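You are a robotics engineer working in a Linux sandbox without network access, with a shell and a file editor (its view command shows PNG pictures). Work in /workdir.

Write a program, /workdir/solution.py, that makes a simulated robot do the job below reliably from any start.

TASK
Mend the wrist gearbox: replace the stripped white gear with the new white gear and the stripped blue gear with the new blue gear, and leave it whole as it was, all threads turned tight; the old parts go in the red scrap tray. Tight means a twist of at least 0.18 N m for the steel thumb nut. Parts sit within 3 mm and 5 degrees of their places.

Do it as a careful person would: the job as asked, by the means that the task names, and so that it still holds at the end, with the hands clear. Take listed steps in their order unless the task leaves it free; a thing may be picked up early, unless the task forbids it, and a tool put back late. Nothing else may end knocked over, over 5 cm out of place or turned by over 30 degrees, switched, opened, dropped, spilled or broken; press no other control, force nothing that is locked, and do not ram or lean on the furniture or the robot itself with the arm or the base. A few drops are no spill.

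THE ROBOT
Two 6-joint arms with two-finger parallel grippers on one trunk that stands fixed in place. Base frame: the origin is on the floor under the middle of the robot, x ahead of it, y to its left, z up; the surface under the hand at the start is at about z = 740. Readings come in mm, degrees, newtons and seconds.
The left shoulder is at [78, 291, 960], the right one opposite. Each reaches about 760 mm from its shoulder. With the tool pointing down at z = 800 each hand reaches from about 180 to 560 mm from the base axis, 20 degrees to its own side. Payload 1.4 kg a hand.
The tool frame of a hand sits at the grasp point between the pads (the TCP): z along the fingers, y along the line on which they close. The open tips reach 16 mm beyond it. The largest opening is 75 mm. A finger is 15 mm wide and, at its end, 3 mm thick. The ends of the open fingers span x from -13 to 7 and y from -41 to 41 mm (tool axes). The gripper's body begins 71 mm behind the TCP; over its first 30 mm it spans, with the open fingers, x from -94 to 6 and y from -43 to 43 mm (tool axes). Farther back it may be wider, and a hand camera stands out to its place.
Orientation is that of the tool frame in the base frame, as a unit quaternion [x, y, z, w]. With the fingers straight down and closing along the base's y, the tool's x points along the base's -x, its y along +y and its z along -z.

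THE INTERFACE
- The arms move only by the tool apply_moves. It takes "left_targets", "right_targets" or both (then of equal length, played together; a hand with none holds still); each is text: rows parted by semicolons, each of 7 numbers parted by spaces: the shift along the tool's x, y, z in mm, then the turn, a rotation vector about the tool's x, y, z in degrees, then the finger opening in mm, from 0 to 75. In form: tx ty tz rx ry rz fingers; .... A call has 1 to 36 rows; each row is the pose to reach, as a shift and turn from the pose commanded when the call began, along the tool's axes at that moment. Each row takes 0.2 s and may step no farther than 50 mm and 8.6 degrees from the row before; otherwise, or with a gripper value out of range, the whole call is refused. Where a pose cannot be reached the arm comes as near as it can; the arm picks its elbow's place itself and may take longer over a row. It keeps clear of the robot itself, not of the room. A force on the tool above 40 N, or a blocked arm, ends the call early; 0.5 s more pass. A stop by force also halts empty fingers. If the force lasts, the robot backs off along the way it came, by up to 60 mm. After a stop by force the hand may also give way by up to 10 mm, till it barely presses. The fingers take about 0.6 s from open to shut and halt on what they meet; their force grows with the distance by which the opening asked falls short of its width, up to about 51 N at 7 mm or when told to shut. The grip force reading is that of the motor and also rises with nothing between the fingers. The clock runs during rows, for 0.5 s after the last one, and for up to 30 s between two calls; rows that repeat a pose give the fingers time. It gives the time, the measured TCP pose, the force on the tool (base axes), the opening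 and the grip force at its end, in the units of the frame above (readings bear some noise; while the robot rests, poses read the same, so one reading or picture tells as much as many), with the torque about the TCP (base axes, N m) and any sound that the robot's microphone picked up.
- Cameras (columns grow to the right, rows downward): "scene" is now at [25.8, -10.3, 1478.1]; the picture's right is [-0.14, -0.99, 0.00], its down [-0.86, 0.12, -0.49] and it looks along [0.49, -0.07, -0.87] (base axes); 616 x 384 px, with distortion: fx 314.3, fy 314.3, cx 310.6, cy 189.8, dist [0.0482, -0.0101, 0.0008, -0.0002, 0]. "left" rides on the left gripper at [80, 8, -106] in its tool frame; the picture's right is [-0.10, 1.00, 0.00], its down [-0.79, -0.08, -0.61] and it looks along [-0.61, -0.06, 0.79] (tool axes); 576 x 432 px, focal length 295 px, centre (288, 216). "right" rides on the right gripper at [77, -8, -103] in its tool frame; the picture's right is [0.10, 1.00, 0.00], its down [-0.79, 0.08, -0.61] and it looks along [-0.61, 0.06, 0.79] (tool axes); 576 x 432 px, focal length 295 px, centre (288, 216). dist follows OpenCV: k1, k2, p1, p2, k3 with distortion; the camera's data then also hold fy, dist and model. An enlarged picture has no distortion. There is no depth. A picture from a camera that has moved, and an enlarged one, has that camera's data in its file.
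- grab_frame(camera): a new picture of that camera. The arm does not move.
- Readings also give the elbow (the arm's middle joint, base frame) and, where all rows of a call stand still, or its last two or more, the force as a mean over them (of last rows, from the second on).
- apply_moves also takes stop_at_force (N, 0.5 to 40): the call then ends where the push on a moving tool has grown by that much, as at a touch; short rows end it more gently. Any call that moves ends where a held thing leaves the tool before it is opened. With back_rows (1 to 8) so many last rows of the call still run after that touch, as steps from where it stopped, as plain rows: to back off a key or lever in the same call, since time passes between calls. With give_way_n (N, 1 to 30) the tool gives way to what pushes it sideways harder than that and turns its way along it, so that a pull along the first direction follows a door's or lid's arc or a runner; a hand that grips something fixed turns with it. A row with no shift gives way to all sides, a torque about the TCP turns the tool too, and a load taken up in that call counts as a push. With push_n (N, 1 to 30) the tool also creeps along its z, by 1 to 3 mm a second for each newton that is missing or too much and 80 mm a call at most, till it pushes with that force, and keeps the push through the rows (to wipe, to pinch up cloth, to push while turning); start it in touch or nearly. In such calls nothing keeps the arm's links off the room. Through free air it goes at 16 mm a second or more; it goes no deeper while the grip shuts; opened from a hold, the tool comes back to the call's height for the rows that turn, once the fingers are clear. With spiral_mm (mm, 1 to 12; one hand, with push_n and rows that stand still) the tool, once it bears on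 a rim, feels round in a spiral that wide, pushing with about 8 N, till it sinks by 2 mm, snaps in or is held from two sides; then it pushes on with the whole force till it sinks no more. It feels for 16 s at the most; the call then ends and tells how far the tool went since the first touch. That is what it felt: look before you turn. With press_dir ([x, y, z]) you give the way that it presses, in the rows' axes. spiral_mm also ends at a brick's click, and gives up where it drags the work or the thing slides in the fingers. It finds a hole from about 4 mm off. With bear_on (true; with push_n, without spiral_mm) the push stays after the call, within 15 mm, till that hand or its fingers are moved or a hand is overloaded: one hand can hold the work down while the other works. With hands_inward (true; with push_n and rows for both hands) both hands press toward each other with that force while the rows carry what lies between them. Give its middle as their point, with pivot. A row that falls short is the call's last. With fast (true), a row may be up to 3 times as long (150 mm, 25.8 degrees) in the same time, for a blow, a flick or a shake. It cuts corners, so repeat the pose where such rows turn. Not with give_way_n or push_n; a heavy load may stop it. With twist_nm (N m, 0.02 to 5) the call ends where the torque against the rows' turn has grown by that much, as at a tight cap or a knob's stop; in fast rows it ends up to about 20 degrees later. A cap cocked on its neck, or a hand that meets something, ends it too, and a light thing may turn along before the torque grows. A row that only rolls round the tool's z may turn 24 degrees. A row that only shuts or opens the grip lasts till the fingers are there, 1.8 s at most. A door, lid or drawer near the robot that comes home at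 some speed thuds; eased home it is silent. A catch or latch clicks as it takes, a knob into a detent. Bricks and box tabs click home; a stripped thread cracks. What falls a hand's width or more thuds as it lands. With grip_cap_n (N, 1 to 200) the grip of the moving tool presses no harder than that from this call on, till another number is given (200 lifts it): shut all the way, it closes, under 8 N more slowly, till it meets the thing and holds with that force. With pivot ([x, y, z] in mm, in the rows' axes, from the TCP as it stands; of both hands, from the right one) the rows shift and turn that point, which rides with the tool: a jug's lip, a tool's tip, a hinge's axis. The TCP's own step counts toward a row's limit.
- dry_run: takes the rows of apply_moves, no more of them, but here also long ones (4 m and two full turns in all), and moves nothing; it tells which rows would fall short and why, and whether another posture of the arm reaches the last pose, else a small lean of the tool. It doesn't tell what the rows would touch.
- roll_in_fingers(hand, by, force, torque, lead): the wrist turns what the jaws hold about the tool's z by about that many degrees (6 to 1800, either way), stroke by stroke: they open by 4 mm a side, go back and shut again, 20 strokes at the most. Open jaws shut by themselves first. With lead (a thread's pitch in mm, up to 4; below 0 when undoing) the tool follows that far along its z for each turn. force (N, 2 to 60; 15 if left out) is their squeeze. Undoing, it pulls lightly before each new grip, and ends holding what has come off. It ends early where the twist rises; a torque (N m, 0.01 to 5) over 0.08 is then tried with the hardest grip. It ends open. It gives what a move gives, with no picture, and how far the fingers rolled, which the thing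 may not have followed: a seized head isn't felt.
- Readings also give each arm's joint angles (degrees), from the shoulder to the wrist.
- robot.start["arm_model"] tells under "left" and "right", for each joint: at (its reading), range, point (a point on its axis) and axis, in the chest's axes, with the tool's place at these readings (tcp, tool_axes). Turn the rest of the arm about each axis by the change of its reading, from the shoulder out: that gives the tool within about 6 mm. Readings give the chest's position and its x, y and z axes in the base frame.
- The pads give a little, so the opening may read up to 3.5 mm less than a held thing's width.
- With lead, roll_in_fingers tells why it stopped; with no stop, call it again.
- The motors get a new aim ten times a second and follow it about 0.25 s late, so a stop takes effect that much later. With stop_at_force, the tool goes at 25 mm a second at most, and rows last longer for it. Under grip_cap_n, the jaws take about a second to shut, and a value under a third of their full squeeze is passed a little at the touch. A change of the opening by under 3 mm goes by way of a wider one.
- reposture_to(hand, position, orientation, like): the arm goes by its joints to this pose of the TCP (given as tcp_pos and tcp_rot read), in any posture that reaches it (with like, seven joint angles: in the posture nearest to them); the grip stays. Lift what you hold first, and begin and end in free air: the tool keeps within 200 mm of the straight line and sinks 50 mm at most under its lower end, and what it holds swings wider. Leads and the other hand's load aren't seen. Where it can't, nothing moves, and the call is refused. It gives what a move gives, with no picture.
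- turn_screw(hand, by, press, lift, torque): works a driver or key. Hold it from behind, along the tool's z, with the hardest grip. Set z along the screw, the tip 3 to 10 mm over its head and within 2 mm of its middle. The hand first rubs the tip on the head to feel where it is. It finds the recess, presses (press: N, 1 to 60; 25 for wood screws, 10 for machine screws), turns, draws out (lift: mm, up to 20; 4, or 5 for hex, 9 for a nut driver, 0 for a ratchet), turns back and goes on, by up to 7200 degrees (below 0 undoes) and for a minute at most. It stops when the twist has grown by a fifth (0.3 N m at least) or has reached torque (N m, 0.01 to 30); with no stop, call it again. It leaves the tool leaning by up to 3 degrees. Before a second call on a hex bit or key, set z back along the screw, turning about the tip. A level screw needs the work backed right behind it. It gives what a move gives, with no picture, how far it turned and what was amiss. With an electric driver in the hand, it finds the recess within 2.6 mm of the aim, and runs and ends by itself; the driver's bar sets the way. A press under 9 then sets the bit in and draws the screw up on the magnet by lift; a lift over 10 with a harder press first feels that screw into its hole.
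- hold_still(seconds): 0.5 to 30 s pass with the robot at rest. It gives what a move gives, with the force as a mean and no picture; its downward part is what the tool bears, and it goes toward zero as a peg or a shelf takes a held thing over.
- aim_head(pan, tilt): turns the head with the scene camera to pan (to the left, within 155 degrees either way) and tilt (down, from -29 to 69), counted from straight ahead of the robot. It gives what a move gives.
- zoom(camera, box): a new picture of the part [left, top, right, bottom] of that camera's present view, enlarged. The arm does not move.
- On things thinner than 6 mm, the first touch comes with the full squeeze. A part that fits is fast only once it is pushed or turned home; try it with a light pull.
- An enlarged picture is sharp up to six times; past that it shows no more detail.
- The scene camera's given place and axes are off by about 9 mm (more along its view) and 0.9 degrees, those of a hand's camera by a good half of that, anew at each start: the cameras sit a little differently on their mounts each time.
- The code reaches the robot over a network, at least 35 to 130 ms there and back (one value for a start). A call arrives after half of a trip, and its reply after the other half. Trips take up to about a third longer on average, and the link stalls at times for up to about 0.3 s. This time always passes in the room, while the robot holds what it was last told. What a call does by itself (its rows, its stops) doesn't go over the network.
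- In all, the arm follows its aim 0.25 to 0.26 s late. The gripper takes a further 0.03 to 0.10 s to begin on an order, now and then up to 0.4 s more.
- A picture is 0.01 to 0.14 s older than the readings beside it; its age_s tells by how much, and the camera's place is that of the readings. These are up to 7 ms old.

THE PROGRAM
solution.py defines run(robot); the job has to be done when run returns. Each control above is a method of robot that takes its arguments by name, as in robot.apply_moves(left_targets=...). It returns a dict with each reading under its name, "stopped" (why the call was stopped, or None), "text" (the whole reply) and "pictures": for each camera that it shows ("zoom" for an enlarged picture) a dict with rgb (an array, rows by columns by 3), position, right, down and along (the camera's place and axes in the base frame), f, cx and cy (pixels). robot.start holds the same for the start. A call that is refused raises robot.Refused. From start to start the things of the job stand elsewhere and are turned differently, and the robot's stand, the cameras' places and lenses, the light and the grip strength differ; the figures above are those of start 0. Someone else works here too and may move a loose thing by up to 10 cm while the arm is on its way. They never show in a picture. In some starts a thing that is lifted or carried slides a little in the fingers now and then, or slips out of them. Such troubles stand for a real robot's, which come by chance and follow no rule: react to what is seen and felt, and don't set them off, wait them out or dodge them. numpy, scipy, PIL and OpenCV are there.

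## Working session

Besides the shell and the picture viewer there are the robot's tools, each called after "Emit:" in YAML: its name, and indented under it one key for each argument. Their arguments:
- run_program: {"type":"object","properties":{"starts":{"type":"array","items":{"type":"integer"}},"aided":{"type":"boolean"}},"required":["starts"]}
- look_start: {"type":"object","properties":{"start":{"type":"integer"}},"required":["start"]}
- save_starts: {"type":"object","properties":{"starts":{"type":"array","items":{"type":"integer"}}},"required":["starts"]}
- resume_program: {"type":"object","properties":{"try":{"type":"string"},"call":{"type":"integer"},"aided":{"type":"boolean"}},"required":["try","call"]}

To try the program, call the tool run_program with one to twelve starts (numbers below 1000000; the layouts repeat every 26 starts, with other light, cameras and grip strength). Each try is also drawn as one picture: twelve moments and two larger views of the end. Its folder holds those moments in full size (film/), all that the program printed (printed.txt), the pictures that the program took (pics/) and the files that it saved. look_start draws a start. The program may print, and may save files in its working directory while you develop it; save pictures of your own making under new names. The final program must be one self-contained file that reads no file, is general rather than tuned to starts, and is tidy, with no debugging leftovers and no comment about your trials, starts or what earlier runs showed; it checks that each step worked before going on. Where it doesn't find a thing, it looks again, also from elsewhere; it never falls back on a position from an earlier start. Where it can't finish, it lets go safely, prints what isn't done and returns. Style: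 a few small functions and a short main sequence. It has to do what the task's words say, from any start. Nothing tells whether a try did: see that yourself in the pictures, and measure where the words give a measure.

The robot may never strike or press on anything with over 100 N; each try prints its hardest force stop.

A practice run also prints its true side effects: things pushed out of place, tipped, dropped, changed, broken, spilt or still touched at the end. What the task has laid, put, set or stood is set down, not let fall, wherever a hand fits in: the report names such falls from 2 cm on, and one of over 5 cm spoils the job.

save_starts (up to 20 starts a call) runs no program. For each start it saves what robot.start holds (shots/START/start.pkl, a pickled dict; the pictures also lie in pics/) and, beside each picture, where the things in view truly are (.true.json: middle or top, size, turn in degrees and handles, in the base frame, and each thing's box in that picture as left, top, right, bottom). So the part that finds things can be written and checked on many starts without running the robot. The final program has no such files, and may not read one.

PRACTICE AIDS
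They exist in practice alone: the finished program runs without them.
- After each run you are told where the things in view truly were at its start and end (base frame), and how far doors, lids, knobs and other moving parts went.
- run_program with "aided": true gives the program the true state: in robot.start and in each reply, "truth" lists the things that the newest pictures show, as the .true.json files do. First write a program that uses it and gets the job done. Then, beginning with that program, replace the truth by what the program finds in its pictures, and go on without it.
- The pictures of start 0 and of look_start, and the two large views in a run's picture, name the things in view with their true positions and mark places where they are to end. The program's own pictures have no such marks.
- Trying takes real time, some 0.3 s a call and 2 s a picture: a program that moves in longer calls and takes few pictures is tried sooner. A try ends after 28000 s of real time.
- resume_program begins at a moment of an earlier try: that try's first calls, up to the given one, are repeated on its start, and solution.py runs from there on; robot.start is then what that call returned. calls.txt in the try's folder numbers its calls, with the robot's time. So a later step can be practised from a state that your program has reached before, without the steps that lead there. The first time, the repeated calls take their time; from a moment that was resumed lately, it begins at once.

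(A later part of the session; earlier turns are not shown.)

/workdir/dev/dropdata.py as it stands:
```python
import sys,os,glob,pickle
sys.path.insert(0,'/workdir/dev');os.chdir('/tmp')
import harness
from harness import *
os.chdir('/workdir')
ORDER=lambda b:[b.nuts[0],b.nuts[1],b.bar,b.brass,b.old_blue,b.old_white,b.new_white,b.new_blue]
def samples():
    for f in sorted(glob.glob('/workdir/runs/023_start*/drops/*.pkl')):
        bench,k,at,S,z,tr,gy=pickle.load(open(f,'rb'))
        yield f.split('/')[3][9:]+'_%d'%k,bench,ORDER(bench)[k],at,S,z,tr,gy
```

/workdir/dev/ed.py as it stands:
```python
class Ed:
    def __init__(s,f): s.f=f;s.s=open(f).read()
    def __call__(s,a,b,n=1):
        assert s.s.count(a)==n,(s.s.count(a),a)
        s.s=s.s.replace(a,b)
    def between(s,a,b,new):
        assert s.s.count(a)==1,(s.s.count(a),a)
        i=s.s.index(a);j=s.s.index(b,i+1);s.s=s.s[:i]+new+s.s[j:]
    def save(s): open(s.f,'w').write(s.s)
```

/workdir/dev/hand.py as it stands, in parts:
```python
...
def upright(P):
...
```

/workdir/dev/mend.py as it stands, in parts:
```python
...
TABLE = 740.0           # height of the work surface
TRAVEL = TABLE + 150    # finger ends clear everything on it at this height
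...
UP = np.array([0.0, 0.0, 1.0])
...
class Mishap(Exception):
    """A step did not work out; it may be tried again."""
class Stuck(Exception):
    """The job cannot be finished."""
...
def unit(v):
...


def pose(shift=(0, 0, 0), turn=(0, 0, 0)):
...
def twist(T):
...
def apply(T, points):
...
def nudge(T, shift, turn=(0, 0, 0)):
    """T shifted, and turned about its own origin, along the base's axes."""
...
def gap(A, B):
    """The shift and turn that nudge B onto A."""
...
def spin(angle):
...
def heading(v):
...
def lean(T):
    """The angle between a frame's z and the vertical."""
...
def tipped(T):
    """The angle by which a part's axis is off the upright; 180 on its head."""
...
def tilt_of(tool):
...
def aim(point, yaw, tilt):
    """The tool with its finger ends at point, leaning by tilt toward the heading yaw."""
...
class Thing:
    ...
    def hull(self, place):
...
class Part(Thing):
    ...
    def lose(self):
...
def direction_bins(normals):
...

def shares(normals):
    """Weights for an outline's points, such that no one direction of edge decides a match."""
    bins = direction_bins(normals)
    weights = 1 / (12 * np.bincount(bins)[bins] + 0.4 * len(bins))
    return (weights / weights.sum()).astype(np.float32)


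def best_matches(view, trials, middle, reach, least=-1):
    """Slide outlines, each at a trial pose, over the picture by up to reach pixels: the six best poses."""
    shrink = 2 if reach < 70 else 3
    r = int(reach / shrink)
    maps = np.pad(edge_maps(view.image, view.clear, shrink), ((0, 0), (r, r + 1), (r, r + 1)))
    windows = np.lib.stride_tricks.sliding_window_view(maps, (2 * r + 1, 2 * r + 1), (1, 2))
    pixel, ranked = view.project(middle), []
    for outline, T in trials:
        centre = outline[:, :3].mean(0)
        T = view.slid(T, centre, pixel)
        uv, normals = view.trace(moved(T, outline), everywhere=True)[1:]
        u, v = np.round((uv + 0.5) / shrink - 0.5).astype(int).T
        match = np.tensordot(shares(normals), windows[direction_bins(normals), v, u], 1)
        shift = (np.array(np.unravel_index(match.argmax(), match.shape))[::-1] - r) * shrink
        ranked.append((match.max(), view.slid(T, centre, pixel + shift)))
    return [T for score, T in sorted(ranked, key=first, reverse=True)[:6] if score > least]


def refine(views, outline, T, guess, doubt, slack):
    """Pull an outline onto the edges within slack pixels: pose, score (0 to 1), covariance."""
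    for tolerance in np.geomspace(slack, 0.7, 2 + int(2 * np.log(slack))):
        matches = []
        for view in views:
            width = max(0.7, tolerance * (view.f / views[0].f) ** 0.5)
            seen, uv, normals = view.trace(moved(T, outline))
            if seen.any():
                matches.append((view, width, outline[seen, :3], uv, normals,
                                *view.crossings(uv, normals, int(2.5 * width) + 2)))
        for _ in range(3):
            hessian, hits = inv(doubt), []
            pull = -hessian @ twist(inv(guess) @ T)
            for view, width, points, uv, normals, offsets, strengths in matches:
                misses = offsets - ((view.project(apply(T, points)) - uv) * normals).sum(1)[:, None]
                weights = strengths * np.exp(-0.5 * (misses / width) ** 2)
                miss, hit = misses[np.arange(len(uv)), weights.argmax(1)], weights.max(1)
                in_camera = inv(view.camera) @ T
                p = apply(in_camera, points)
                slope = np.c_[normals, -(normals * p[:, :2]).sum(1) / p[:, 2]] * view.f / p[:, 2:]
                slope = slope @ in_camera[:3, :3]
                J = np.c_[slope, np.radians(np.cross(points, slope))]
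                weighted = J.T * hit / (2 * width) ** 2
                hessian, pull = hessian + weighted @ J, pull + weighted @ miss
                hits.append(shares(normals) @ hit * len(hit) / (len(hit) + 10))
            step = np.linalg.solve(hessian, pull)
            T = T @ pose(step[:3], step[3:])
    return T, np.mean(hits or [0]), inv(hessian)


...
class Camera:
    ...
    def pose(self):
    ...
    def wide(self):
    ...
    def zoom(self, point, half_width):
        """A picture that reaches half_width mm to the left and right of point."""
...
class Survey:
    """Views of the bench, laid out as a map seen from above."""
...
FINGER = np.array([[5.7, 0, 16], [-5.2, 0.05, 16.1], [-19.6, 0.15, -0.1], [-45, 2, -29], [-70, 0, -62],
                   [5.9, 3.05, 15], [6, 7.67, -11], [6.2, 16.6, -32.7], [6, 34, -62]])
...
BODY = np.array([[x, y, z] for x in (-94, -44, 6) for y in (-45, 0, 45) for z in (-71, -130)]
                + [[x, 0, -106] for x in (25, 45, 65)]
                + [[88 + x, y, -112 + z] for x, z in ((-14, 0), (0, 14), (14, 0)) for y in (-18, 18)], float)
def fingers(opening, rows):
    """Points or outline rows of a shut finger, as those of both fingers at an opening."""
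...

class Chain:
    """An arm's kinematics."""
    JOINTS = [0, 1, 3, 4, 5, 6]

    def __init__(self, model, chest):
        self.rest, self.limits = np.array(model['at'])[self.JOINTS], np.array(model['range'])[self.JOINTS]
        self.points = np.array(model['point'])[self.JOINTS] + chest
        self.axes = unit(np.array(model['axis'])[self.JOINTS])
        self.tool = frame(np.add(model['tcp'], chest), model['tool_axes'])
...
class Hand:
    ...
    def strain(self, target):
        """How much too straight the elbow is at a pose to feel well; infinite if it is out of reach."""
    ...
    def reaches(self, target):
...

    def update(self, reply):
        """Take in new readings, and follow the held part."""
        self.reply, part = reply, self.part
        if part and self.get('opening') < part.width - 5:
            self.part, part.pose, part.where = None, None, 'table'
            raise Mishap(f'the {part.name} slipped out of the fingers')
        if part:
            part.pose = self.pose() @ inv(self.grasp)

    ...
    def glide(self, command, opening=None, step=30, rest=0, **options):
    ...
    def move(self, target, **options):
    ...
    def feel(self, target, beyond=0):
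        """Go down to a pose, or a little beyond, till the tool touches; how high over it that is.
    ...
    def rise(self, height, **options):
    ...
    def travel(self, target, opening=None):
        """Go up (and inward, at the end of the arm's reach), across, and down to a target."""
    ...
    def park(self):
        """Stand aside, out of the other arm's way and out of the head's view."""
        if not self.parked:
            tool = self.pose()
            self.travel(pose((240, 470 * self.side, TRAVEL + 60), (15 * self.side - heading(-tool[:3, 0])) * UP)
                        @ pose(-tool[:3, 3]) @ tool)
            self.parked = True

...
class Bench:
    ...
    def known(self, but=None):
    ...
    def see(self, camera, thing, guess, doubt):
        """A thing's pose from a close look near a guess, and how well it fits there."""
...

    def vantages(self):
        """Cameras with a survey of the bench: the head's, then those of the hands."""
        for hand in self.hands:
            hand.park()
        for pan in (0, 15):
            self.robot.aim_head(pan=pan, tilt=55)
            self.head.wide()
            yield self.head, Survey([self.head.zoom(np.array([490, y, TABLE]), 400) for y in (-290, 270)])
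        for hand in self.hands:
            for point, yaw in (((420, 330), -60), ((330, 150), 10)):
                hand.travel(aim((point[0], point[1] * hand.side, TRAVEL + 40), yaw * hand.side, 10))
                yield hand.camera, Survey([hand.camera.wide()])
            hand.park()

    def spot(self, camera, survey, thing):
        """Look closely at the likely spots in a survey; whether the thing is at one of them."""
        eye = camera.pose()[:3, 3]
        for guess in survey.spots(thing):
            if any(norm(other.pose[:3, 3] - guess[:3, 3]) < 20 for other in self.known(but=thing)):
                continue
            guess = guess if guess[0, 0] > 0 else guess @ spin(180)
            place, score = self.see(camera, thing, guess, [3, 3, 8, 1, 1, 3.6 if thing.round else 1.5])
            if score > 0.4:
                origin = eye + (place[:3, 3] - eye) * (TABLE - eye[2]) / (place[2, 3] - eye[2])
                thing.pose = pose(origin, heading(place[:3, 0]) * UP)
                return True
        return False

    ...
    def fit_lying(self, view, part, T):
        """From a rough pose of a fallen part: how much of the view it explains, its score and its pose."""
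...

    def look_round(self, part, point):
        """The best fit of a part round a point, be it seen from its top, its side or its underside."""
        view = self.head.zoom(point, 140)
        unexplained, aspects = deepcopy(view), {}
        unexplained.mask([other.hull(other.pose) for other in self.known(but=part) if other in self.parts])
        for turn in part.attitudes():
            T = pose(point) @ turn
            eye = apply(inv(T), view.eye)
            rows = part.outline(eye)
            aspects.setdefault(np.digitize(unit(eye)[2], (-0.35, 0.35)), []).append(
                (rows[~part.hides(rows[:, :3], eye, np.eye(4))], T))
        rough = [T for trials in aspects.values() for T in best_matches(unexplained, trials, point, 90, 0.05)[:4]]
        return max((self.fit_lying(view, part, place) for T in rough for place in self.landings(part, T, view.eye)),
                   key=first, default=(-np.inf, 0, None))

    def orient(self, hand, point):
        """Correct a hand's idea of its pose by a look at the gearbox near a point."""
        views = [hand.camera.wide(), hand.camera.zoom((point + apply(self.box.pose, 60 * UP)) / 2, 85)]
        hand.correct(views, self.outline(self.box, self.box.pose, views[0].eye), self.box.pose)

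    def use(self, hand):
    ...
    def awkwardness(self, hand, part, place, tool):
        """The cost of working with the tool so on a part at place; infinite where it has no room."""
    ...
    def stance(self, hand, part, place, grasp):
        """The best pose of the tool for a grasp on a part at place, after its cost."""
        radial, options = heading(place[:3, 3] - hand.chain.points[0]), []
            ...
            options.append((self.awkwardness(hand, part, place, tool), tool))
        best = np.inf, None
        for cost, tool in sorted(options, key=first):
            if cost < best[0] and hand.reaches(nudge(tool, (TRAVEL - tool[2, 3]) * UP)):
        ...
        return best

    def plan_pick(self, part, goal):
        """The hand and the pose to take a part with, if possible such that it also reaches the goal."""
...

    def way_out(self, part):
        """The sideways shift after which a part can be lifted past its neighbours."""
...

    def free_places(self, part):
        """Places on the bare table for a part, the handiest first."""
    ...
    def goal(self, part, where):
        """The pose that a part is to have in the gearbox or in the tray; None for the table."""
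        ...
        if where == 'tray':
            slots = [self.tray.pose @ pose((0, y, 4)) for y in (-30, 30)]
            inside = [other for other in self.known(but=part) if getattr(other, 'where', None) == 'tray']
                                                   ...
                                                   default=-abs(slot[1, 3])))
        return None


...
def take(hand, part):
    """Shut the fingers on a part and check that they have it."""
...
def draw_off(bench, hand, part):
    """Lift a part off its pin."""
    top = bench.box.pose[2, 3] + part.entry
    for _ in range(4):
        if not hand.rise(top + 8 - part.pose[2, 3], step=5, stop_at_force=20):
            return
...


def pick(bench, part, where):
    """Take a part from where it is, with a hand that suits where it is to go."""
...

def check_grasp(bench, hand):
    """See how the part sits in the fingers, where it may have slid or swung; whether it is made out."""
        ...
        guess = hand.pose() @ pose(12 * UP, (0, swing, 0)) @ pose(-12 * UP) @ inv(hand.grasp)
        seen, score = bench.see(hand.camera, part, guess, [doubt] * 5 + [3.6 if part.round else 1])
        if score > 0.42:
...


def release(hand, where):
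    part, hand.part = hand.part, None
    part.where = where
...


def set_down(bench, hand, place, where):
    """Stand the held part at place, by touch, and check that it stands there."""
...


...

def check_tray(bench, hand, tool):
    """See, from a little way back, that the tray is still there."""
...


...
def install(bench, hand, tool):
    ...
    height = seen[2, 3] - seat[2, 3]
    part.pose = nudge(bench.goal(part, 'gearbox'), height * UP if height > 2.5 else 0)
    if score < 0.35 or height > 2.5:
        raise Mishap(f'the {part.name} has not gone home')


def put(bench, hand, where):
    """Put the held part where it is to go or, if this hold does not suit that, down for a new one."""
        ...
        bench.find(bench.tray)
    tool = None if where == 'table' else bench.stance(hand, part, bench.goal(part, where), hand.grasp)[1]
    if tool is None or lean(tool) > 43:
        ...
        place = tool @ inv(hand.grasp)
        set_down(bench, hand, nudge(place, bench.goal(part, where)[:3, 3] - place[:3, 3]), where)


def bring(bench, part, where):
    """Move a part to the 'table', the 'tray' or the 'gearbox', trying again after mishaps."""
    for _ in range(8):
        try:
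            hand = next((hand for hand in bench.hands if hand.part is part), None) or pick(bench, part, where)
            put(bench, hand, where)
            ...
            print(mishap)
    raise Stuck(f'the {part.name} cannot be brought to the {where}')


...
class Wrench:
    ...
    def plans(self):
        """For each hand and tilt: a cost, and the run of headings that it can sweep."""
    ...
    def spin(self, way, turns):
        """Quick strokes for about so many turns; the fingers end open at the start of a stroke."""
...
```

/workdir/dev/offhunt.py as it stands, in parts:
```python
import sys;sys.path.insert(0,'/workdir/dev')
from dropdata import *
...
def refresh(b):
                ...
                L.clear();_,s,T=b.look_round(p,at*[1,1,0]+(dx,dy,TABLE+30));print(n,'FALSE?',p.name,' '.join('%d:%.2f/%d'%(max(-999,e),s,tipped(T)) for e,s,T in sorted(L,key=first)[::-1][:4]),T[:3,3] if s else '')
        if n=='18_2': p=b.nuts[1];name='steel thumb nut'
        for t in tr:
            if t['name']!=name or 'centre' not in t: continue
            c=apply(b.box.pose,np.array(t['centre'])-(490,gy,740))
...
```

View /tmp/a.png

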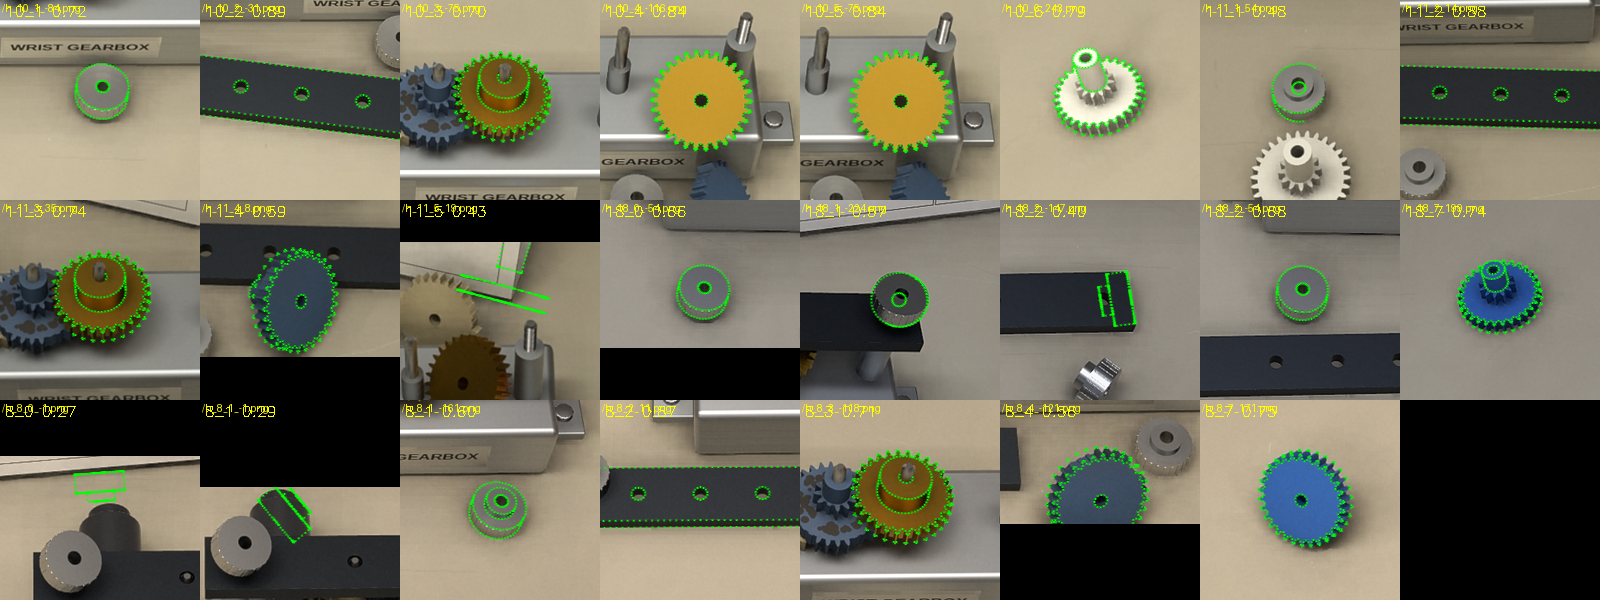

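```bash
cd /workdir && PYTHONPATH=dev python3 - <<'EOF'
from ed import Ed
rep=Ed('dev/mend.py')
rep.between('def shares(normals):','def best_matches','''def agreement(normals, values):
    """The mean of values over an outline's points; low unless its edges along and across both have their share."""
    main = np.linalg.eigh(normals.T @ normals)[1][:, 1]
    along = (normals @ main) ** 2
    weights = np.array([along / (along.sum() + 3), (1 - along) / (len(along) - along.sum() + 3)], np.float32)
    return np.sqrt(np.tensordot(weights, values, 1).clip(0).prod(0))


''')
rep("np.tensordot(shares(normals), windows[direction_bins(normals), v, u], 1)","agreement(normals, windows[direction_bins(normals), v, u])")
rep("hits.append(shares(normals) @ hit * len(hit) / (len(hit) + 10))","hits.append(agreement(normals, hit))")
rep("self.known(but=part) if other in self.parts])","self.known(but=part) if other.round])")
rep.save()
rep=Ed('dev/offhunt.py')
rep("        if n=='18_2': p=b.nuts[1];name='steel thumb nut'\n","        if n=='18_2': p=b.nuts[1];name='steel thumb nut'\n        if n=='11_1': b.new_white.pose=None\n")
rep.save()
EOF
rm -f /tmp/h_*.png; export OMP_NUM_THREADS=1; python3 dev/offhunt.py 0 > /tmp/o0 2>&1 & python3 dev/offhunt.py 1 > /tmp/o1 2>&1; wait; sort /tmp/o0 /tmp/o1; python3 dev/tile.py /tmp/a.png 8 1 /tmp/h_*.png
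```

```text
10_0 FALSE? left thumb nut -1:0.37/89 -12:0.23/119 -15:0.21/127 -16:0.12/105 [464.4 -28.3 752.9]
10_0 FALSE? left thumb nut -34:0.10/39 -35:0.13/55 [439.7  -8.8 744.6]
10_0 FALSE? left thumb nut -6:0.29/37 -22:0.29/58 -22:0.20/78 -23:0.19/38 [466.5  53.6 744.4]
10_0 FALSE? left thumb nut 12:0.46/85 7:0.44/85 0:0.40/6 -2:0.37/18 [474.3  42.4 843.1]
10_1 right thumb nut 12.8s 0.74 tip 0/0 [-0.3  0.4  0.6] 38:0.74/0 38:0.73/0 35:0.71/0 27:0.64/7 7:0.45/165 6:0.44/166 17
10_2 bearing bar 2.3s 0.91 tip 1/0 [-0.2  0.1  0.3] 153:0.91/1 153:0.91/1 153:0.91/1 153:0.91/1 4
10_3 brass gear 9.3s 0.71 tip 0/0 [-0.2  0.6  0.1] 100:0.71/0 100:0.71/0 -12:0.37/100 -14:0.32/140 -23:0.21/57 -26:0.19/97 24
10_4 stripped blue gear 16.6s 0.85 tip 146/129 [39.8  2.9 40.3] 124:0.85/146 123:0.84/147 98:0.69/33 48:0.58/129 48:0.58/129 2:0.41/120 18
10_5 stripped white gear 14.8s 0.85 tip 146/11 [ 58.6 -37.7  26.9] 126:0.85/146 96:0.71/10 92:0.70/10 48:0.59/136 30:0.51/155 2:0.41/147 14
10_6 new white gear 12.9s 0.79 tip 0/0 [-1.6  1.8  0.1] 114:0.79/0 114:0.79/0 109:0.77/0 11:0.44/103 -20:0.32/164 -30:0.29/20 12
11_1 FALSE? right thumb nut -3:0.37/75 -5:0.37/94 -9:0.34/113 -11:0.30/44 [331.2  45.1 751.3]
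11_1 FALSE? right thumb nut 1:0.41/92 0:0.39/5 -1:0.38/8 -3:0.36/4 [453.9 -31.  829.1]
11_1 FALSE? right thumb nut 2:0.41/60 0:0.40/58 -8:0.33/33 -14:0.28/85 [442.   62.3 748.8]
11_1 FALSE? right thumb nut 9:0.46/60 5:0.43/60 0:0.40/18 -2:0.38/39 [442.   62.1 748.9]
11_1 right thumb nut 10.8s 0.61 tip 178/180 [1.3 0.  0.9] 35:0.61/178 33:0.60/177 33:0.60/178 32:0.60/178 12:0.51/1 12:0.51/1 12
11_2 bearing bar 3.0s 0.90 tip 0/0 [0.6 0.2 0.6] 149:0.90/0 149:0.90/0 149:0.90/0 149:0.90/0 149:0.90/0 5
11_3 brass gear 6.4s 0.75 tip 1/0 [ 5.4  0.5 -8.2] 103:0.75/1 4:0.41/54 -16:0.27/93 -26:0.29/156 -41:0.25/117 -42:0.17/64 22
11_4 stripped blue gear 11.6s 0.59 tip 125/125 [ 1.   0.3 -0.2] 49:0.59/125 2:0.41/134 -4:0.39/59 -17:0.35/90 -23:0.34/61 -24:0.21/54 18
11_5 stripped white gear 7.5s 0.43 tip 56/119 [ 13.8 -32.2  14.8] 10:0.43/56 -16:0.36/124 -19:0.29/90 -21:0.24/135 -21:0.27/54 -24:0.22/103 22
18_0 left thumb nut 13.3s 0.67 tip 4/0 [ 0.3 -0.2  1.1] 31:0.67/4 29:0.66/5 25:0.63/9 20:0.58/25 0:0.40/171 -2:0.39/171 15
18_1 right thumb nut 12.9s 0.84 tip 0/0 [-5.7  1.4  5.6] 50:0.84/0 49:0.83/0 22:0.60/38 19:0.57/42 11:0.46/142 11:0.47/178 24
18_2 right thumb nut 13.6s 0.68 tip 3/0 [ 0.7 -0.3  0.9] 31:0.68/3 30:0.66/5 25:0.62/5 21:0.59/9 1:0.41/41 0:0.40/174 15
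18_2 right thumb nut 14.8s 0.48 tip 103/90 [ 45.5 -21.    1.2] 17:0.48/103 9:0.45/75 0:0.41/25 0:0.39/34 -2:0.39/65 -3:0.37/13 12
18_3 FALSE? brass gear -24:0.25/153 -27:0.31/90 -27:0.33/121 -35:0.24/42 [478.6 -44.6 763.2]
18_3 FALSE? brass gear -2:0.39/121 -8:0.38/120 -19:0.26/96 -31:0.32/80 [ 445.  -131.   816.6]
18_3 FALSE? brass gear -30:0.32/65 -35:0.31/65 -37:0.27/65 -41:0.30/116 [ 366.3 -161.1  739.2]
18_3 FALSE? brass gear 19:0.46/59 14:0.44/121 10:0.43/120 -6:0.38/121 [ 443.6 -153.7  775.3]
18_7 new blue gear 11.4s 0.75 tip 0/0 [ 2.4  0.4 -0.2] 99:0.75/0 99:0.75/0 75:0.70/179 21:0.49/168 4:0.42/120 0:0.40/109 12
8_0 left thumb nut 10.8s 0.82 tip 27/25 [-3.1  0.   3.8] 48:0.82/27 39:0.74/25 11:0.54/36 7:0.51/30 -5:0.35/150 -10:0.26/89 24
8_1 right thumb nut 14.8s 0.61 tip 177/180 [-1.2  0.4  1. ] 34:0.61/177 34:0.61/177 31:0.59/178 29:0.58/178 -3:0.37/23 -5:0.36/9 16
8_1 right thumb nut 9.4s 0.80 tip 27/25 [-3.1 -0.   3.8] 45:0.80/27 39:0.74/25 9:0.46/152 8:0.49/36 6:0.48/29 4:0.43/152 24
8_2 bearing bar 2.3s 0.88 tip 1/0 [-0.8  0.5  0.6] 143:0.88/1 143:0.88/1 143:0.88/1 143:0.88/1 4
8_3 brass gear 11.0s 0.72 tip 0/0 [-0.5 -0.2 -0.1] 101:0.72/0 101:0.72/0 96:0.73/0 5:0.42/124 -9:0.36/152 -24:0.23/79 24
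8_4 stripped blue gear 15.6s 0.58 tip 124/125 [-0.4  0.7  0. ] 44:0.58/124 43:0.58/124 32:0.48/121 0:0.40/152 0:0.40/121 -6:0.38/149 17
8_5 FALSE? stripped white gear -19:0.25/96 -21:0.26/59 -23:0.20/74 -27:0.17/59 [ 517.1 -131.6  763.9]
8_5 FALSE? stripped white gear -20:0.24/28 -27:0.25/60 -28:0.28/98 -29:0.22/118 [ 475.2 -173.7  751.1]
8_5 FALSE? stripped white gear -32:0.13/71 -32:0.29/78 -32:0.30/78 -35:0.27/69 [ 621.4 -358.9  637.7]
8_5 FALSE? stripped white gear -8:0.34/59 -22:0.26/58 -27:0.25/103 -27:0.21/118 [ 468.2 -181.5  759.8]
8_7 new blue gear 15.9s 0.76 tip 129/130 [-1.1  1.3  0.3] 89:0.76/129 89:0.76/129 63:0.61/50 63:0.61/50 61:0.61/50 43:0.58/139 12
```

View /tmp/a.png

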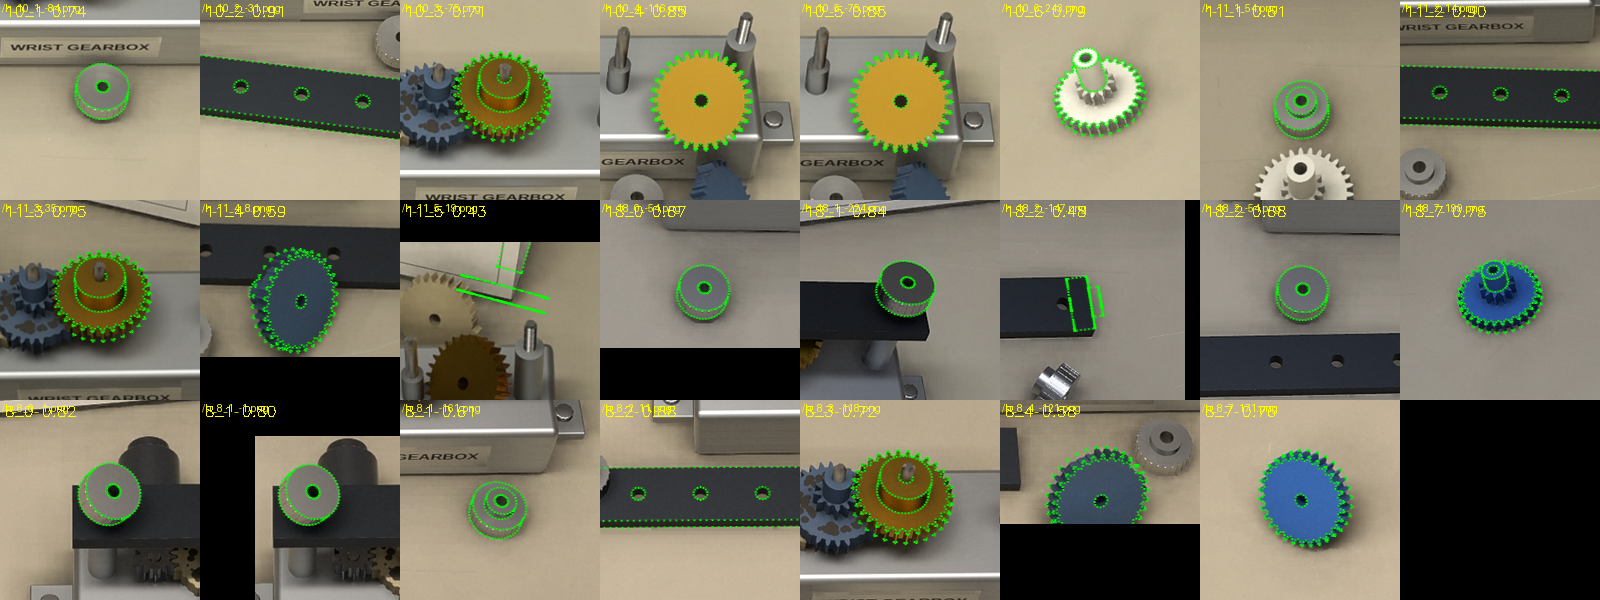

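```bash
cd /workdir && cat > /tmp/v.py <<'EOF'
import sys;sys.path.insert(0,'/workdir/dev')
from offhunt import *
import inspect
src=inspect.getsource(mend.best_matches).replace("return [T for score, T in sorted(ranked, key=first, reverse=True)[:6] if score > least]","r=sorted(ranked,key=first,reverse=True)\n    if least>0: print([('%.2f'%s,*T[:2,3].round().tolist(),int(tipped(T))) for s,T in r[:12]])\n    return [T for s,T in r[:6] if s>least]")
exec(src,mend.__dict__)
for n,b,p,at,S,z,tr,gy in samples():
    if n!='18_2': continue
    refresh(b);p=b.nuts[1];b.head.zoom=lambda *a:copy.deepcopy(z)
    c=apply(b.box.pose,np.array((335,-162,753))-(490,gy,740));print(c)
    for off in ((22,-25,0),(-20,0,0)):
        e,s,T=b.look_round(p,c+off);print(s,T[:3,3],tipped(T))
    for az in range(0,360,15):
        T=pose(c,az*UP)@pose(turn=(0,90,0))@pose(-7.5*UP);e,s,T=b.fit_lying(z,p,T)
        if s>.4: print(az,'%.2f'%s,tipped(T),heading(T[:3,2]))
EOF
OMP_NUM_THREADS=1 python3 /tmp/v.py
```

```text
[ 341.5 -147.3  753. ]
0 [('0.26', 340.0, -148.0, 8), ('0.24', 339.0, -152.0, 25), ('0.23', 343.0, -152.0, 39), ('0.22', 341.0, -145.0, 20), ('0.22', 338.0, -147.0, 2), ('0.21', 338.0, -156.0, 47), ('0.20', 346.0, -152.0, 51), ('0.20', 343.0, -148.0, 31), ('0.20', 347.0, -147.0, 44), ('0.19', 345.0, -143.0, 38), ('0.19', 336.0, -151.0, 19), ('0.19', 334.0, -149.0, 32)]
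0 [('0.18', 382.0, -155.0, 70), ('0.17', 383.0, -158.0, 109), ('0.16', 368.0, -158.0, 67), ('0.14', 384.0, -174.0, 110), ('0.13', 347.0, -139.0, 98), ('0.13', 382.0, -171.0, 87), ('0.13', 336.0, -143.0, 50), ('0.13', 338.0, -159.0, 93), ('0.12', 353.0, -155.0, 112), ('0.12', 332.0, -142.0, 76), ('0.12', 350.0, -152.0, 127), ('0.12', 369.0, -157.0, 51)]
0 [('0.20', 337.0, -147.0, 120), ('0.19', 339.0, -146.0, 137), ('0.19', 344.0, -145.0, 145), ('0.19', 337.0, -143.0, 112), ('0.19', 346.0, -150.0, 177), ('0.18', 339.0, -148.0, 150), ('0.18', 344.0, -148.0, 163), ('0.18', 345.0, -143.0, 133), ('0.18', 341.0, -144.0, 126), ('0.18', 338.0, -148.0, 130), ('0.18', 335.0, -144.0, 98), ('0.17', 339.0, -150.0, 141)]
0.4783555484536448 [ 387.1 -175.6  756. ] 103.93759720502753
0 [('0.24', 333.0, -143.0, 11), ('0.23', 335.0, -143.0, 23), ('0.23', 332.0, -148.0, 27), ('0.22', 331.0, -142.0, 0), ('0.21', 336.0, -149.0, 42), ('0.20', 339.0, -143.0, 47), ('0.20', 336.0, -146.0, 34), ('0.19', 329.0, -151.0, 36), ('0.19', 338.0, -139.0, 39), ('0.19', 332.0, -153.0, 49), ('0.19', 328.0, -149.0, 44), ('0.18', 341.0, -140.0, 58)]
0 [('0.17', 342.0, -149.0, 115), ('0.13', 330.0, -155.0, 93), ('0.13', 327.0, -139.0, 47), ('0.13', 339.0, -138.0, 76), ('0.13', 340.0, -136.0, 98), ('0.13', 328.0, -138.0, 87), ('0.12', 332.0, -153.0, 79), ('0.12', 343.0, -149.0, 130), ('0.12', 325.0, -141.0, 58), ('0.11', 324.0, -139.0, 73), ('0.11', 326.0, -142.0, 81), ('0.11', 324.0, -148.0, 76)]
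0 [('0.19', 329.0, -142.0, 117), ('0.19', 332.0, -143.0, 134), ('0.19', 336.0, -141.0, 143), ('0.19', 336.0, -147.0, 178), ('0.18', 336.0, -144.0, 160), ('0.18', 329.0, -140.0, 109), ('0.18', 337.0, -139.0, 131), ('0.18', 332.0, -144.0, 147), ('0.17', 331.0, -145.0, 127), ('0.17', 340.0, -146.0, 159), ('0.17', 332.0, -147.0, 139), ('0.17', 332.0, -141.0, 124)]
0.5294316538560652 [ 354.3 -142.9  727.8] 94.44196795896737
45 0.48 84.68278489498235 52.21411184209651
60 0.48 84.6695315467119 52.087400129481104
225 0.49 94.48433493175027 -126.18447566819759
240 0.51 94.99156363786099 -126.97623578535443
255 0.52 94.74855831079192 -126.9510852900396
```

```bash
cd /workdir && PYTHONPATH=dev python3 - <<'EOF'
from ed import Ed
rep=Ed('dev/mend.py')
# hand
rep("""            self.part, part.pose, part.where = None, None, 'table'
""","""            self.part = None
            part.lose()
""")
rep.between("            tool = self.pose()\n            self.travel(pose((240","            self.parked = True","""            self.travel(aim((240, 470 * self.side, TRAVEL + 45), 15 * self.side, 22))
""")
rep('''class Chain:''','''def headroom(tool):
    """How far the tool can sink before it meets the plane z = 0."""
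    return min(apply(tool, BODY)[:, 2].min() - 4, apply(tool, np.vstack(fingers(25, FINGER)))[:, 2].min())


class Chain:''')
# bench
rep.between("    def vantages(self):","        for hand in self.hands:\n            for point, yaw",'''    def face(self, pan):
        """Give the head a clear view of the bench."""
        for hand in self.hands:
            hand.park()
        self.robot.aim_head(pan=pan, tilt=55)
        self.head.wide()

    def vantages(self):
        """Cameras with a survey of the bench: the head's, then those of the hands."""
        for pan in (0, 15):
            self.face(pan)
            yield self.head, Survey([self.head.zoom(np.array([490, y, TABLE]), 400) for y in (-290, 270)])
''')
rep("            if score > 0.4:\n                origin","            if score > 0.48:\n                origin")
rep('''    def look_round(self, part, point):''','''    def look_round(self, camera, part, point):''')
rep("        view = self.head.zoom(point, 140)\n","        view = camera.zoom(point, 140)\n")
rep("point, 90, 0.05)[:4]]","point, 90, 0.08)[:4]]")
rep('''    def orient(self, hand, point):''','''    def look_places(self, part, fits):
        """Cameras and points to look for a lost part: the head ever farther off, then a hand where it nearly fitted."""
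        start = np.r_[part.lost_at[:2], TABLE + 30]
        steps = sorted(product(range(-425, 426, 85), range(-600, 601, 75), [0]), key=norm)
        for point in start + steps:
            if 260 < point[0] < 720 and abs(point[1]) < 600:
                yield self.head, point
        for point in [start] + [T[:3, 3] for _, score, T in sorted(fits, key=first)[:-4:-1] if score]:
            for hand in sorted(self.hands, key=lambda hand: -hand.side * point[1]):
                yaw = heading(point - hand.chain.points[0])
                tool = aim(apply(pose((*point[:2], TRAVEL), yaw * UP), (-45, 0, 0)), yaw, 10)
                if hand.reaches(tool):
                    self.use(hand)
                    hand.travel(tool, opening=75)
                    yield hand.camera, point

    def hunt(self, part):
        """Find a part that has fallen or been moved, however it lies."""
        self.face(0)
        seat, fits = self.goal(part, 'gearbox'), []
        seen, score = self.see(self.head, part, seat, part.doubt(2, 1.5))
        sight = unit(seat - self.head.pose())[:3, 3]
        if score > 0.55 and lean(seen) < 4 and norm(np.cross(gap(seen, seat)[:3], sight)) < 2.5:
            part.pose, part.where = seat, 'gearbox'
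            return
        for camera, point in self.look_places(part, fits):
            fits.append(self.look_round(camera, part, point))
            if fits[-1][1] > 0.53:
                return self.note(part, max(fits[-1], self.look_round(camera, part, fits[-1][2][:3, 3]), key=first)[2])
        raise Stuck(f'cannot find the {part.name}')

    def note(self, part, seen):
        """Record where a part is seen: standing on the table, in the tray, or loose."""
        part.pose, part.where = seen, 'loose'
        if self.tray.pose is not None and (abs(apply(inv(self.tray.pose), seen[:3, 3])) < (45, 65, 40)).all():
            part.where = 'tray'
        elif tipped(seen) < 6 and seen[2, 3] < TABLE + 6:
            part.pose, part.where = pose((*seen[:2, 3], TABLE), heading(seen[:3, 0]) * UP), 'table'

    def orient(self, hand, point):''')
rep("sight = unit(seat - self.head.pose())[:3, 3]","sight = unit(gap(seat, self.head.pose())[:3])")
rep.between("        best = np.inf, None\n","    def plan_pick",'''        return hand.easiest(options)

''')
rep('''    def update(self, reply):''','''    def easiest(self, options):
        """Of pairs of a cost and a pose, the best that the arm can work at and rise from."""
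        best = np.inf, None
        for cost, tool in sorted(options, key=first):
            if cost < best[0] and self.reaches(nudge(tool, (TRAVEL - tool[2, 3]) * UP)):
                best = min(best, (cost + self.strain(tool), tool), key=first)
        return best

    def update(self, reply):''')
rep.between("    def plan_pick(self","    def way_out",'''    def pick_plans(self, part, goal):
        """Costs, hands and poses to take a part by its neck, if possible such that it also reaches the goal."""
        plans, part.width = [], part.neck[1]
        for hand, yaw in product(self.hands, (0,) if part.round else (-90, 90)):
            for tilt in (22, 28, 34, 40, 46, 52, 57, 61, 63):
                grasp = part.grasp(yaw, tilt)
                cost = tilt + 6 * hand.parked
                if all(cost < plan[0] for plan in plans):
                    pick, tool = self.stance(hand, part, part.pose, grasp)
                    if tool is not None and goal is not None:
                        cost += min(self.stance(hand, part, goal, grasp)[0] + 4 * max(0, tilt - 30), 80)
                    plans.append((cost + pick, hand, tool))
        return plans

    def righting_plans(self, part):
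        """Costs, hands and poses to take a fallen part by its rim, such that the wrist can turn it most upright."""
        holds, part.width = [], part.rim[1]
        for yaw, tilt in product(range(0, 360, 15), range(-180, 180, 6)):
            tool = part.pose @ aim(part.rim[0] * UP, yaw, tilt) @ pose(3 * UP)
            tool = nudge(tool, max(0, TABLE + 1.5 - headroom(tool)) * UP)
            sunk = apply(inv(tool), apply(part.pose, part.rim[0] * UP))[2]
            if tool[2, 2] < -0.5 and abs(tool[2, 1]) < 0.45 and sunk < 17:
                holds.append((abs(tilt - np.clip(tilt, -45, 48)) + 40 * abs(tool[2, 1]) + 0.2 * lean(tool), tool))
        for hand in self.hands:
            cost, tool = hand.easiest([(cost + 0.5 * self.awkwardness(hand, part, part.pose, tool), tool)
                                       for cost, tool in holds])
            yield cost, hand, tool

    def plan_pick(self, part, goal):
        """The hand and the pose to take a part with."""
        tool = None
        if tipped(part.pose) < 35:
            _, hand, tool = min(self.pick_plans(part, goal), key=first)
        if tool is None and part.round and part.where != 'gearbox':
            _, hand, tool = min(self.righting_plans(part), key=first)
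        if tool is None:
            raise Stuck(f'no hand can take the {part.name}')
        return hand, tool

''')
rep.between("            slots = [self.tray.pose","        return None",'''            inside = [other for other in self.parts if other.where == 'tray' and other is not part]
            slots = [self.tray.pose @ pose((0, y, 4)) for y in ((-30, 30, -44, 44) if inside else (-30, 30))]
            return max(slots, key=lambda slot: min([min(56, norm(gap(slot, other.pose)[:2])) for other in inside],
                                                   default=-abs(slot[1, 3])))
''')
# handling
rep.between("def pick(bench","def check_grasp",'''def sight(bench, hand, part):
    """Correct the pose of a part that is outside the gearbox by a look from the hand over it."""
    doubt = [9, 9, 4, *part.doubt(0, 1.5)[3:]] if part.where == 'table' else part.doubt(7, 4)
    seen, score = bench.see(hand.camera, part, part.pose, doubt)
    if score < 0.45:
        raise Mishap(f'the {part.name} is not where it was')
    if part.round:
        seen = seen @ spin(-twist(inv(part.pose) @ seen)[5])
    part.pose = pose(seen[:3, 3], heading(seen[:3, 0]) * UP) if part.where == 'table' else seen


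def pick(bench, part, where):
    """Take a part from where it is, with a hand that suits where it is to go."""
    hand, tool = bench.plan_pick(part, bench.goal(part, where))
    bench.use(hand)
    grasp = inv(part.pose) @ tool
    if part.where == 'gearbox':
        hand.travel(nudge(tool, (TABLE + 135 - tool[2, 3]) * UP), opening=part.opening)
        bench.orient(hand, part.pose[:3, 3])
    else:
        hand.travel(nudge(tool, 45 * UP), opening=part.opening + 10)
    try:
        if part.where != 'gearbox':
            sight(bench, hand, part)
            hand.move(nudge(part.pose @ grasp, 30 * UP), opening=part.opening)
        if hand.feel(part.pose @ grasp) > 5:
            raise Mishap(f'the fingers do not get down to the {part.name}')
        take(hand, part)
    except Mishap:
        part.lose()
        raise
    hand.part, hand.grasp = part, inv(part.pose) @ hand.pose()
    source, part.where = part.where, 'hand' if part.where in ('table', 'gearbox') and part.by_neck else 'loose'
    if source == 'table':
        hand.glide(nudge(hand.command, bench.way_out(part) + 2 * UP), step=8, stop_at_force=20)
    else:
        draw_off(bench, hand, part)
    return hand


''')
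rep(" and part.by_neck else 'loose'"," else 'loose'")
rep("    top = bench.box.pose[2, 3] + part.entry\n    for _ in range(4):\n        if not hand.rise(top + 8 - part.pose[2, 3], step=5,","    top = max(bench.box.pose[2, 3] + part.entry, part.pose[2, 3] + 5)\n    for _ in range(4):\n        if not hand.rise(top + 8 - part.pose[2, 3], step=5,")
rep("[doubt] * 5 + [3.6 if part.round else 1])","part.doubt(doubt, doubt))")
rep.between("    release(hand, where)\n    seen, score = bench.see(hand.camera, part, part.pose, [3, 3, 3","def check_tray",'''    release(hand, 'loose')
    seen, score = bench.see(hand.camera, part, part.pose, part.doubt(3, 1.5 if tipped(place) < 5 else 5))
    if score > 0.45:
        bench.note(part, seen)
    else:
        part.lose()


def resting_holds(hand):
    """The tool's poses over a place for the held part there: upright or, failing that, as little tipped as can be."""
    for tip in range(0, 140, 5):
        T = pose(turn=-np.sign(tilt_of(hand.grasp)) * tip * hand.grasp[:3, 1])
        T = nudge(T, -hand.part.hull(T)[:, 2].min() * UP)
        if headroom(T @ hand.grasp) > (2 if tip else -6):
            yield tip, T @ hand.grasp


def lay_aside(bench, hand):
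    """Set the held part down on a free piece of table."""
    holds = list(islice(resting_holds(hand), 5 if hand.part.where == 'loose' else 2))
    for rank, place in enumerate(bench.free_places(hand.part)):
        for tip, hold in holds:
            allowance = 20 + rank / 2 + 20 * (hand.part.where == 'loose') - 5 * (tip - holds[0][0])
            cost, tool = bench.stance(hand, hand.part, place, hold) if allowance > 0 else (np.inf, None)
            if cost < allowance:
                return set_down(bench, hand, tool @ inv(hand.grasp))
    raise Stuck(f'there is no room to put the {hand.part.name} down')


''')
rep("def set_down(bench, hand, place, where):","def set_down(bench, hand, place):")
rep("place[:3, 3]), where)","place[:3, 3]))")
rep("    tool = None if where == 'table' else bench","    tool = None if 'table' == where or part.where == 'loose' else bench")
rep("    tool = None if 'table' == where or","    tool = None if where == 'table' or")
rep.between("    for _ in range(8):\n        try:\n            hand = next","    raise Stuck(f'the {part.name} cannot be brought",'''    for _ in range(14):
        try:
            if part.pose is None:
                bench.hunt(part)
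            if part.where == where:
                return
            hand = next((hand for hand in bench.hands if hand.part is part), None) or pick(bench, part, where)
            put(bench, hand, where)
        except Mishap as mishap:
            print(mishap)
''')
rep("""    part.pose = nudge(bench.goal(part, 'gearbox'), height * UP if height > 2.5 else 0)
    if score < 0.35 or height > 2.5:
""","""    part.pose = bench.goal(part, 'gearbox')
    if score < 0.4 or height > 2.5:
        part.lose()
""")
rep.save()
EOF
grep -n "where" dev/mend.py | sed -n 1,80p
```

```text
210:        self.where, self.width, self.lost_at = 'gearbox', neck[1], None
221:        self.where, self.pose, self.lost_at = 'loose', None, self.pose[:3, 3]
316:    def trace(self, outline, everywhere=False):
317:        """Which rows of an outline are in the clear (or anywhere in the picture), their pixels and normals."""
320:        seen = ((uv > 0) & (uv < self.size - 1)).all(1) if everywhere else self.shows(uv)
372:        uv, normals = view.trace(moved(T, outline), everywhere=True)[1:]
747:        """Find where the camera sits, from the outline of the fingers."""
790:        self.new_blue.where = self.new_white.where = 'table'
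802:                       for part in self.parts if part.where == 'gearbox']
858:                        part.pose = thing.pose @ part.seat if part.where == 'gearbox' else part.pose
908:        """Cameras and points to look for a lost part: the head ever farther off, then a hand where it nearly fitted."""
930:            part.pose, part.where = seat, 'gearbox'
939:        """Record where a part is seen: standing on the table, in the tray, or loose."""
940:        part.pose, part.where = seen, 'loose'
942:            part.where = 'tray'
944:            part.pose, part.where = pose((*seen[:2, 3], TABLE), heading(seen[:3, 0]) * UP), 'table'
957:        """The cost of working with the tool so on a part at place; infinite where it has no room."""
1014:        if tool is None and part.round and part.where != 'gearbox':
1038:    def goal(self, part, where):
1040:        if where == 'gearbox':
1042:        if where == 'tray':
1043:            inside = [other for other in self.parts if other.where == 'tray' and other is not part]
1094:    doubt = [9, 9, 4, *part.doubt(0, 1.5)[3:]] if part.where == 'table' else part.doubt(7, 4)
1097:        raise Mishap(f'the {part.name} is not where it was')
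1100:    part.pose = pose(seen[:3, 3], heading(seen[:3, 0]) * UP) if part.where == 'table' else seen
1103:def pick(bench, part, where):
1104:    """Take a part from where it is, with a hand that suits where it is to go."""
1105:    hand, tool = bench.plan_pick(part, bench.goal(part, where))
1108:    if part.where == 'gearbox':
1114:        if part.where != 'gearbox':
1124:    source, part.where = part.where, 'hand' if part.where in ('table', 'gearbox') else 'loose'
1133:    """See how the part sits in the fingers, where it may have slid or swung; whether it is made out."""
1147:def release(hand, where):
1149:    part.where = where
1180:    holds = list(islice(resting_holds(hand), 5 if hand.part.where == 'loose' else 2))
1183:            allowance = 20 + rank / 2 + 20 * (hand.part.where == 'loose') - 5 * (tip - holds[0][0])
1198:        raise Mishap('the tray is not where it was')
1213:    """Feel the held part down its pin: search at the pin's tip, turn where teeth meet."""
1255:def put(bench, hand, where):
1256:    """Put the held part where it is to go or, if this hold does not suit that, down for a new one."""
1258:    if where == 'tray' and bench.tray.pose is None:
1260:    tool = None if where == 'table' or part.where == 'loose' else bench.stance(hand, part, bench.goal(part, where), hand.grasp)[1]
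1263:    elif where == 'gearbox':
1268:        set_down(bench, hand, nudge(place, bench.goal(part, where)[:3, 3] - place[:3, 3]))
1271:def bring(bench, part, where):
1277:            if part.where == where:
1279:            hand = next((hand for hand in bench.hands if hand.part is part), None) or pick(bench, part, where)
1280:            put(bench, hand, where)
1283:    raise Stuck(f'the {part.name} cannot be brought to the {where}')
1356:        self.hand.part, self.hand.grasp, self.nut.where = self.nut, inv(self.nut.pose) @ start, 'hand'
```

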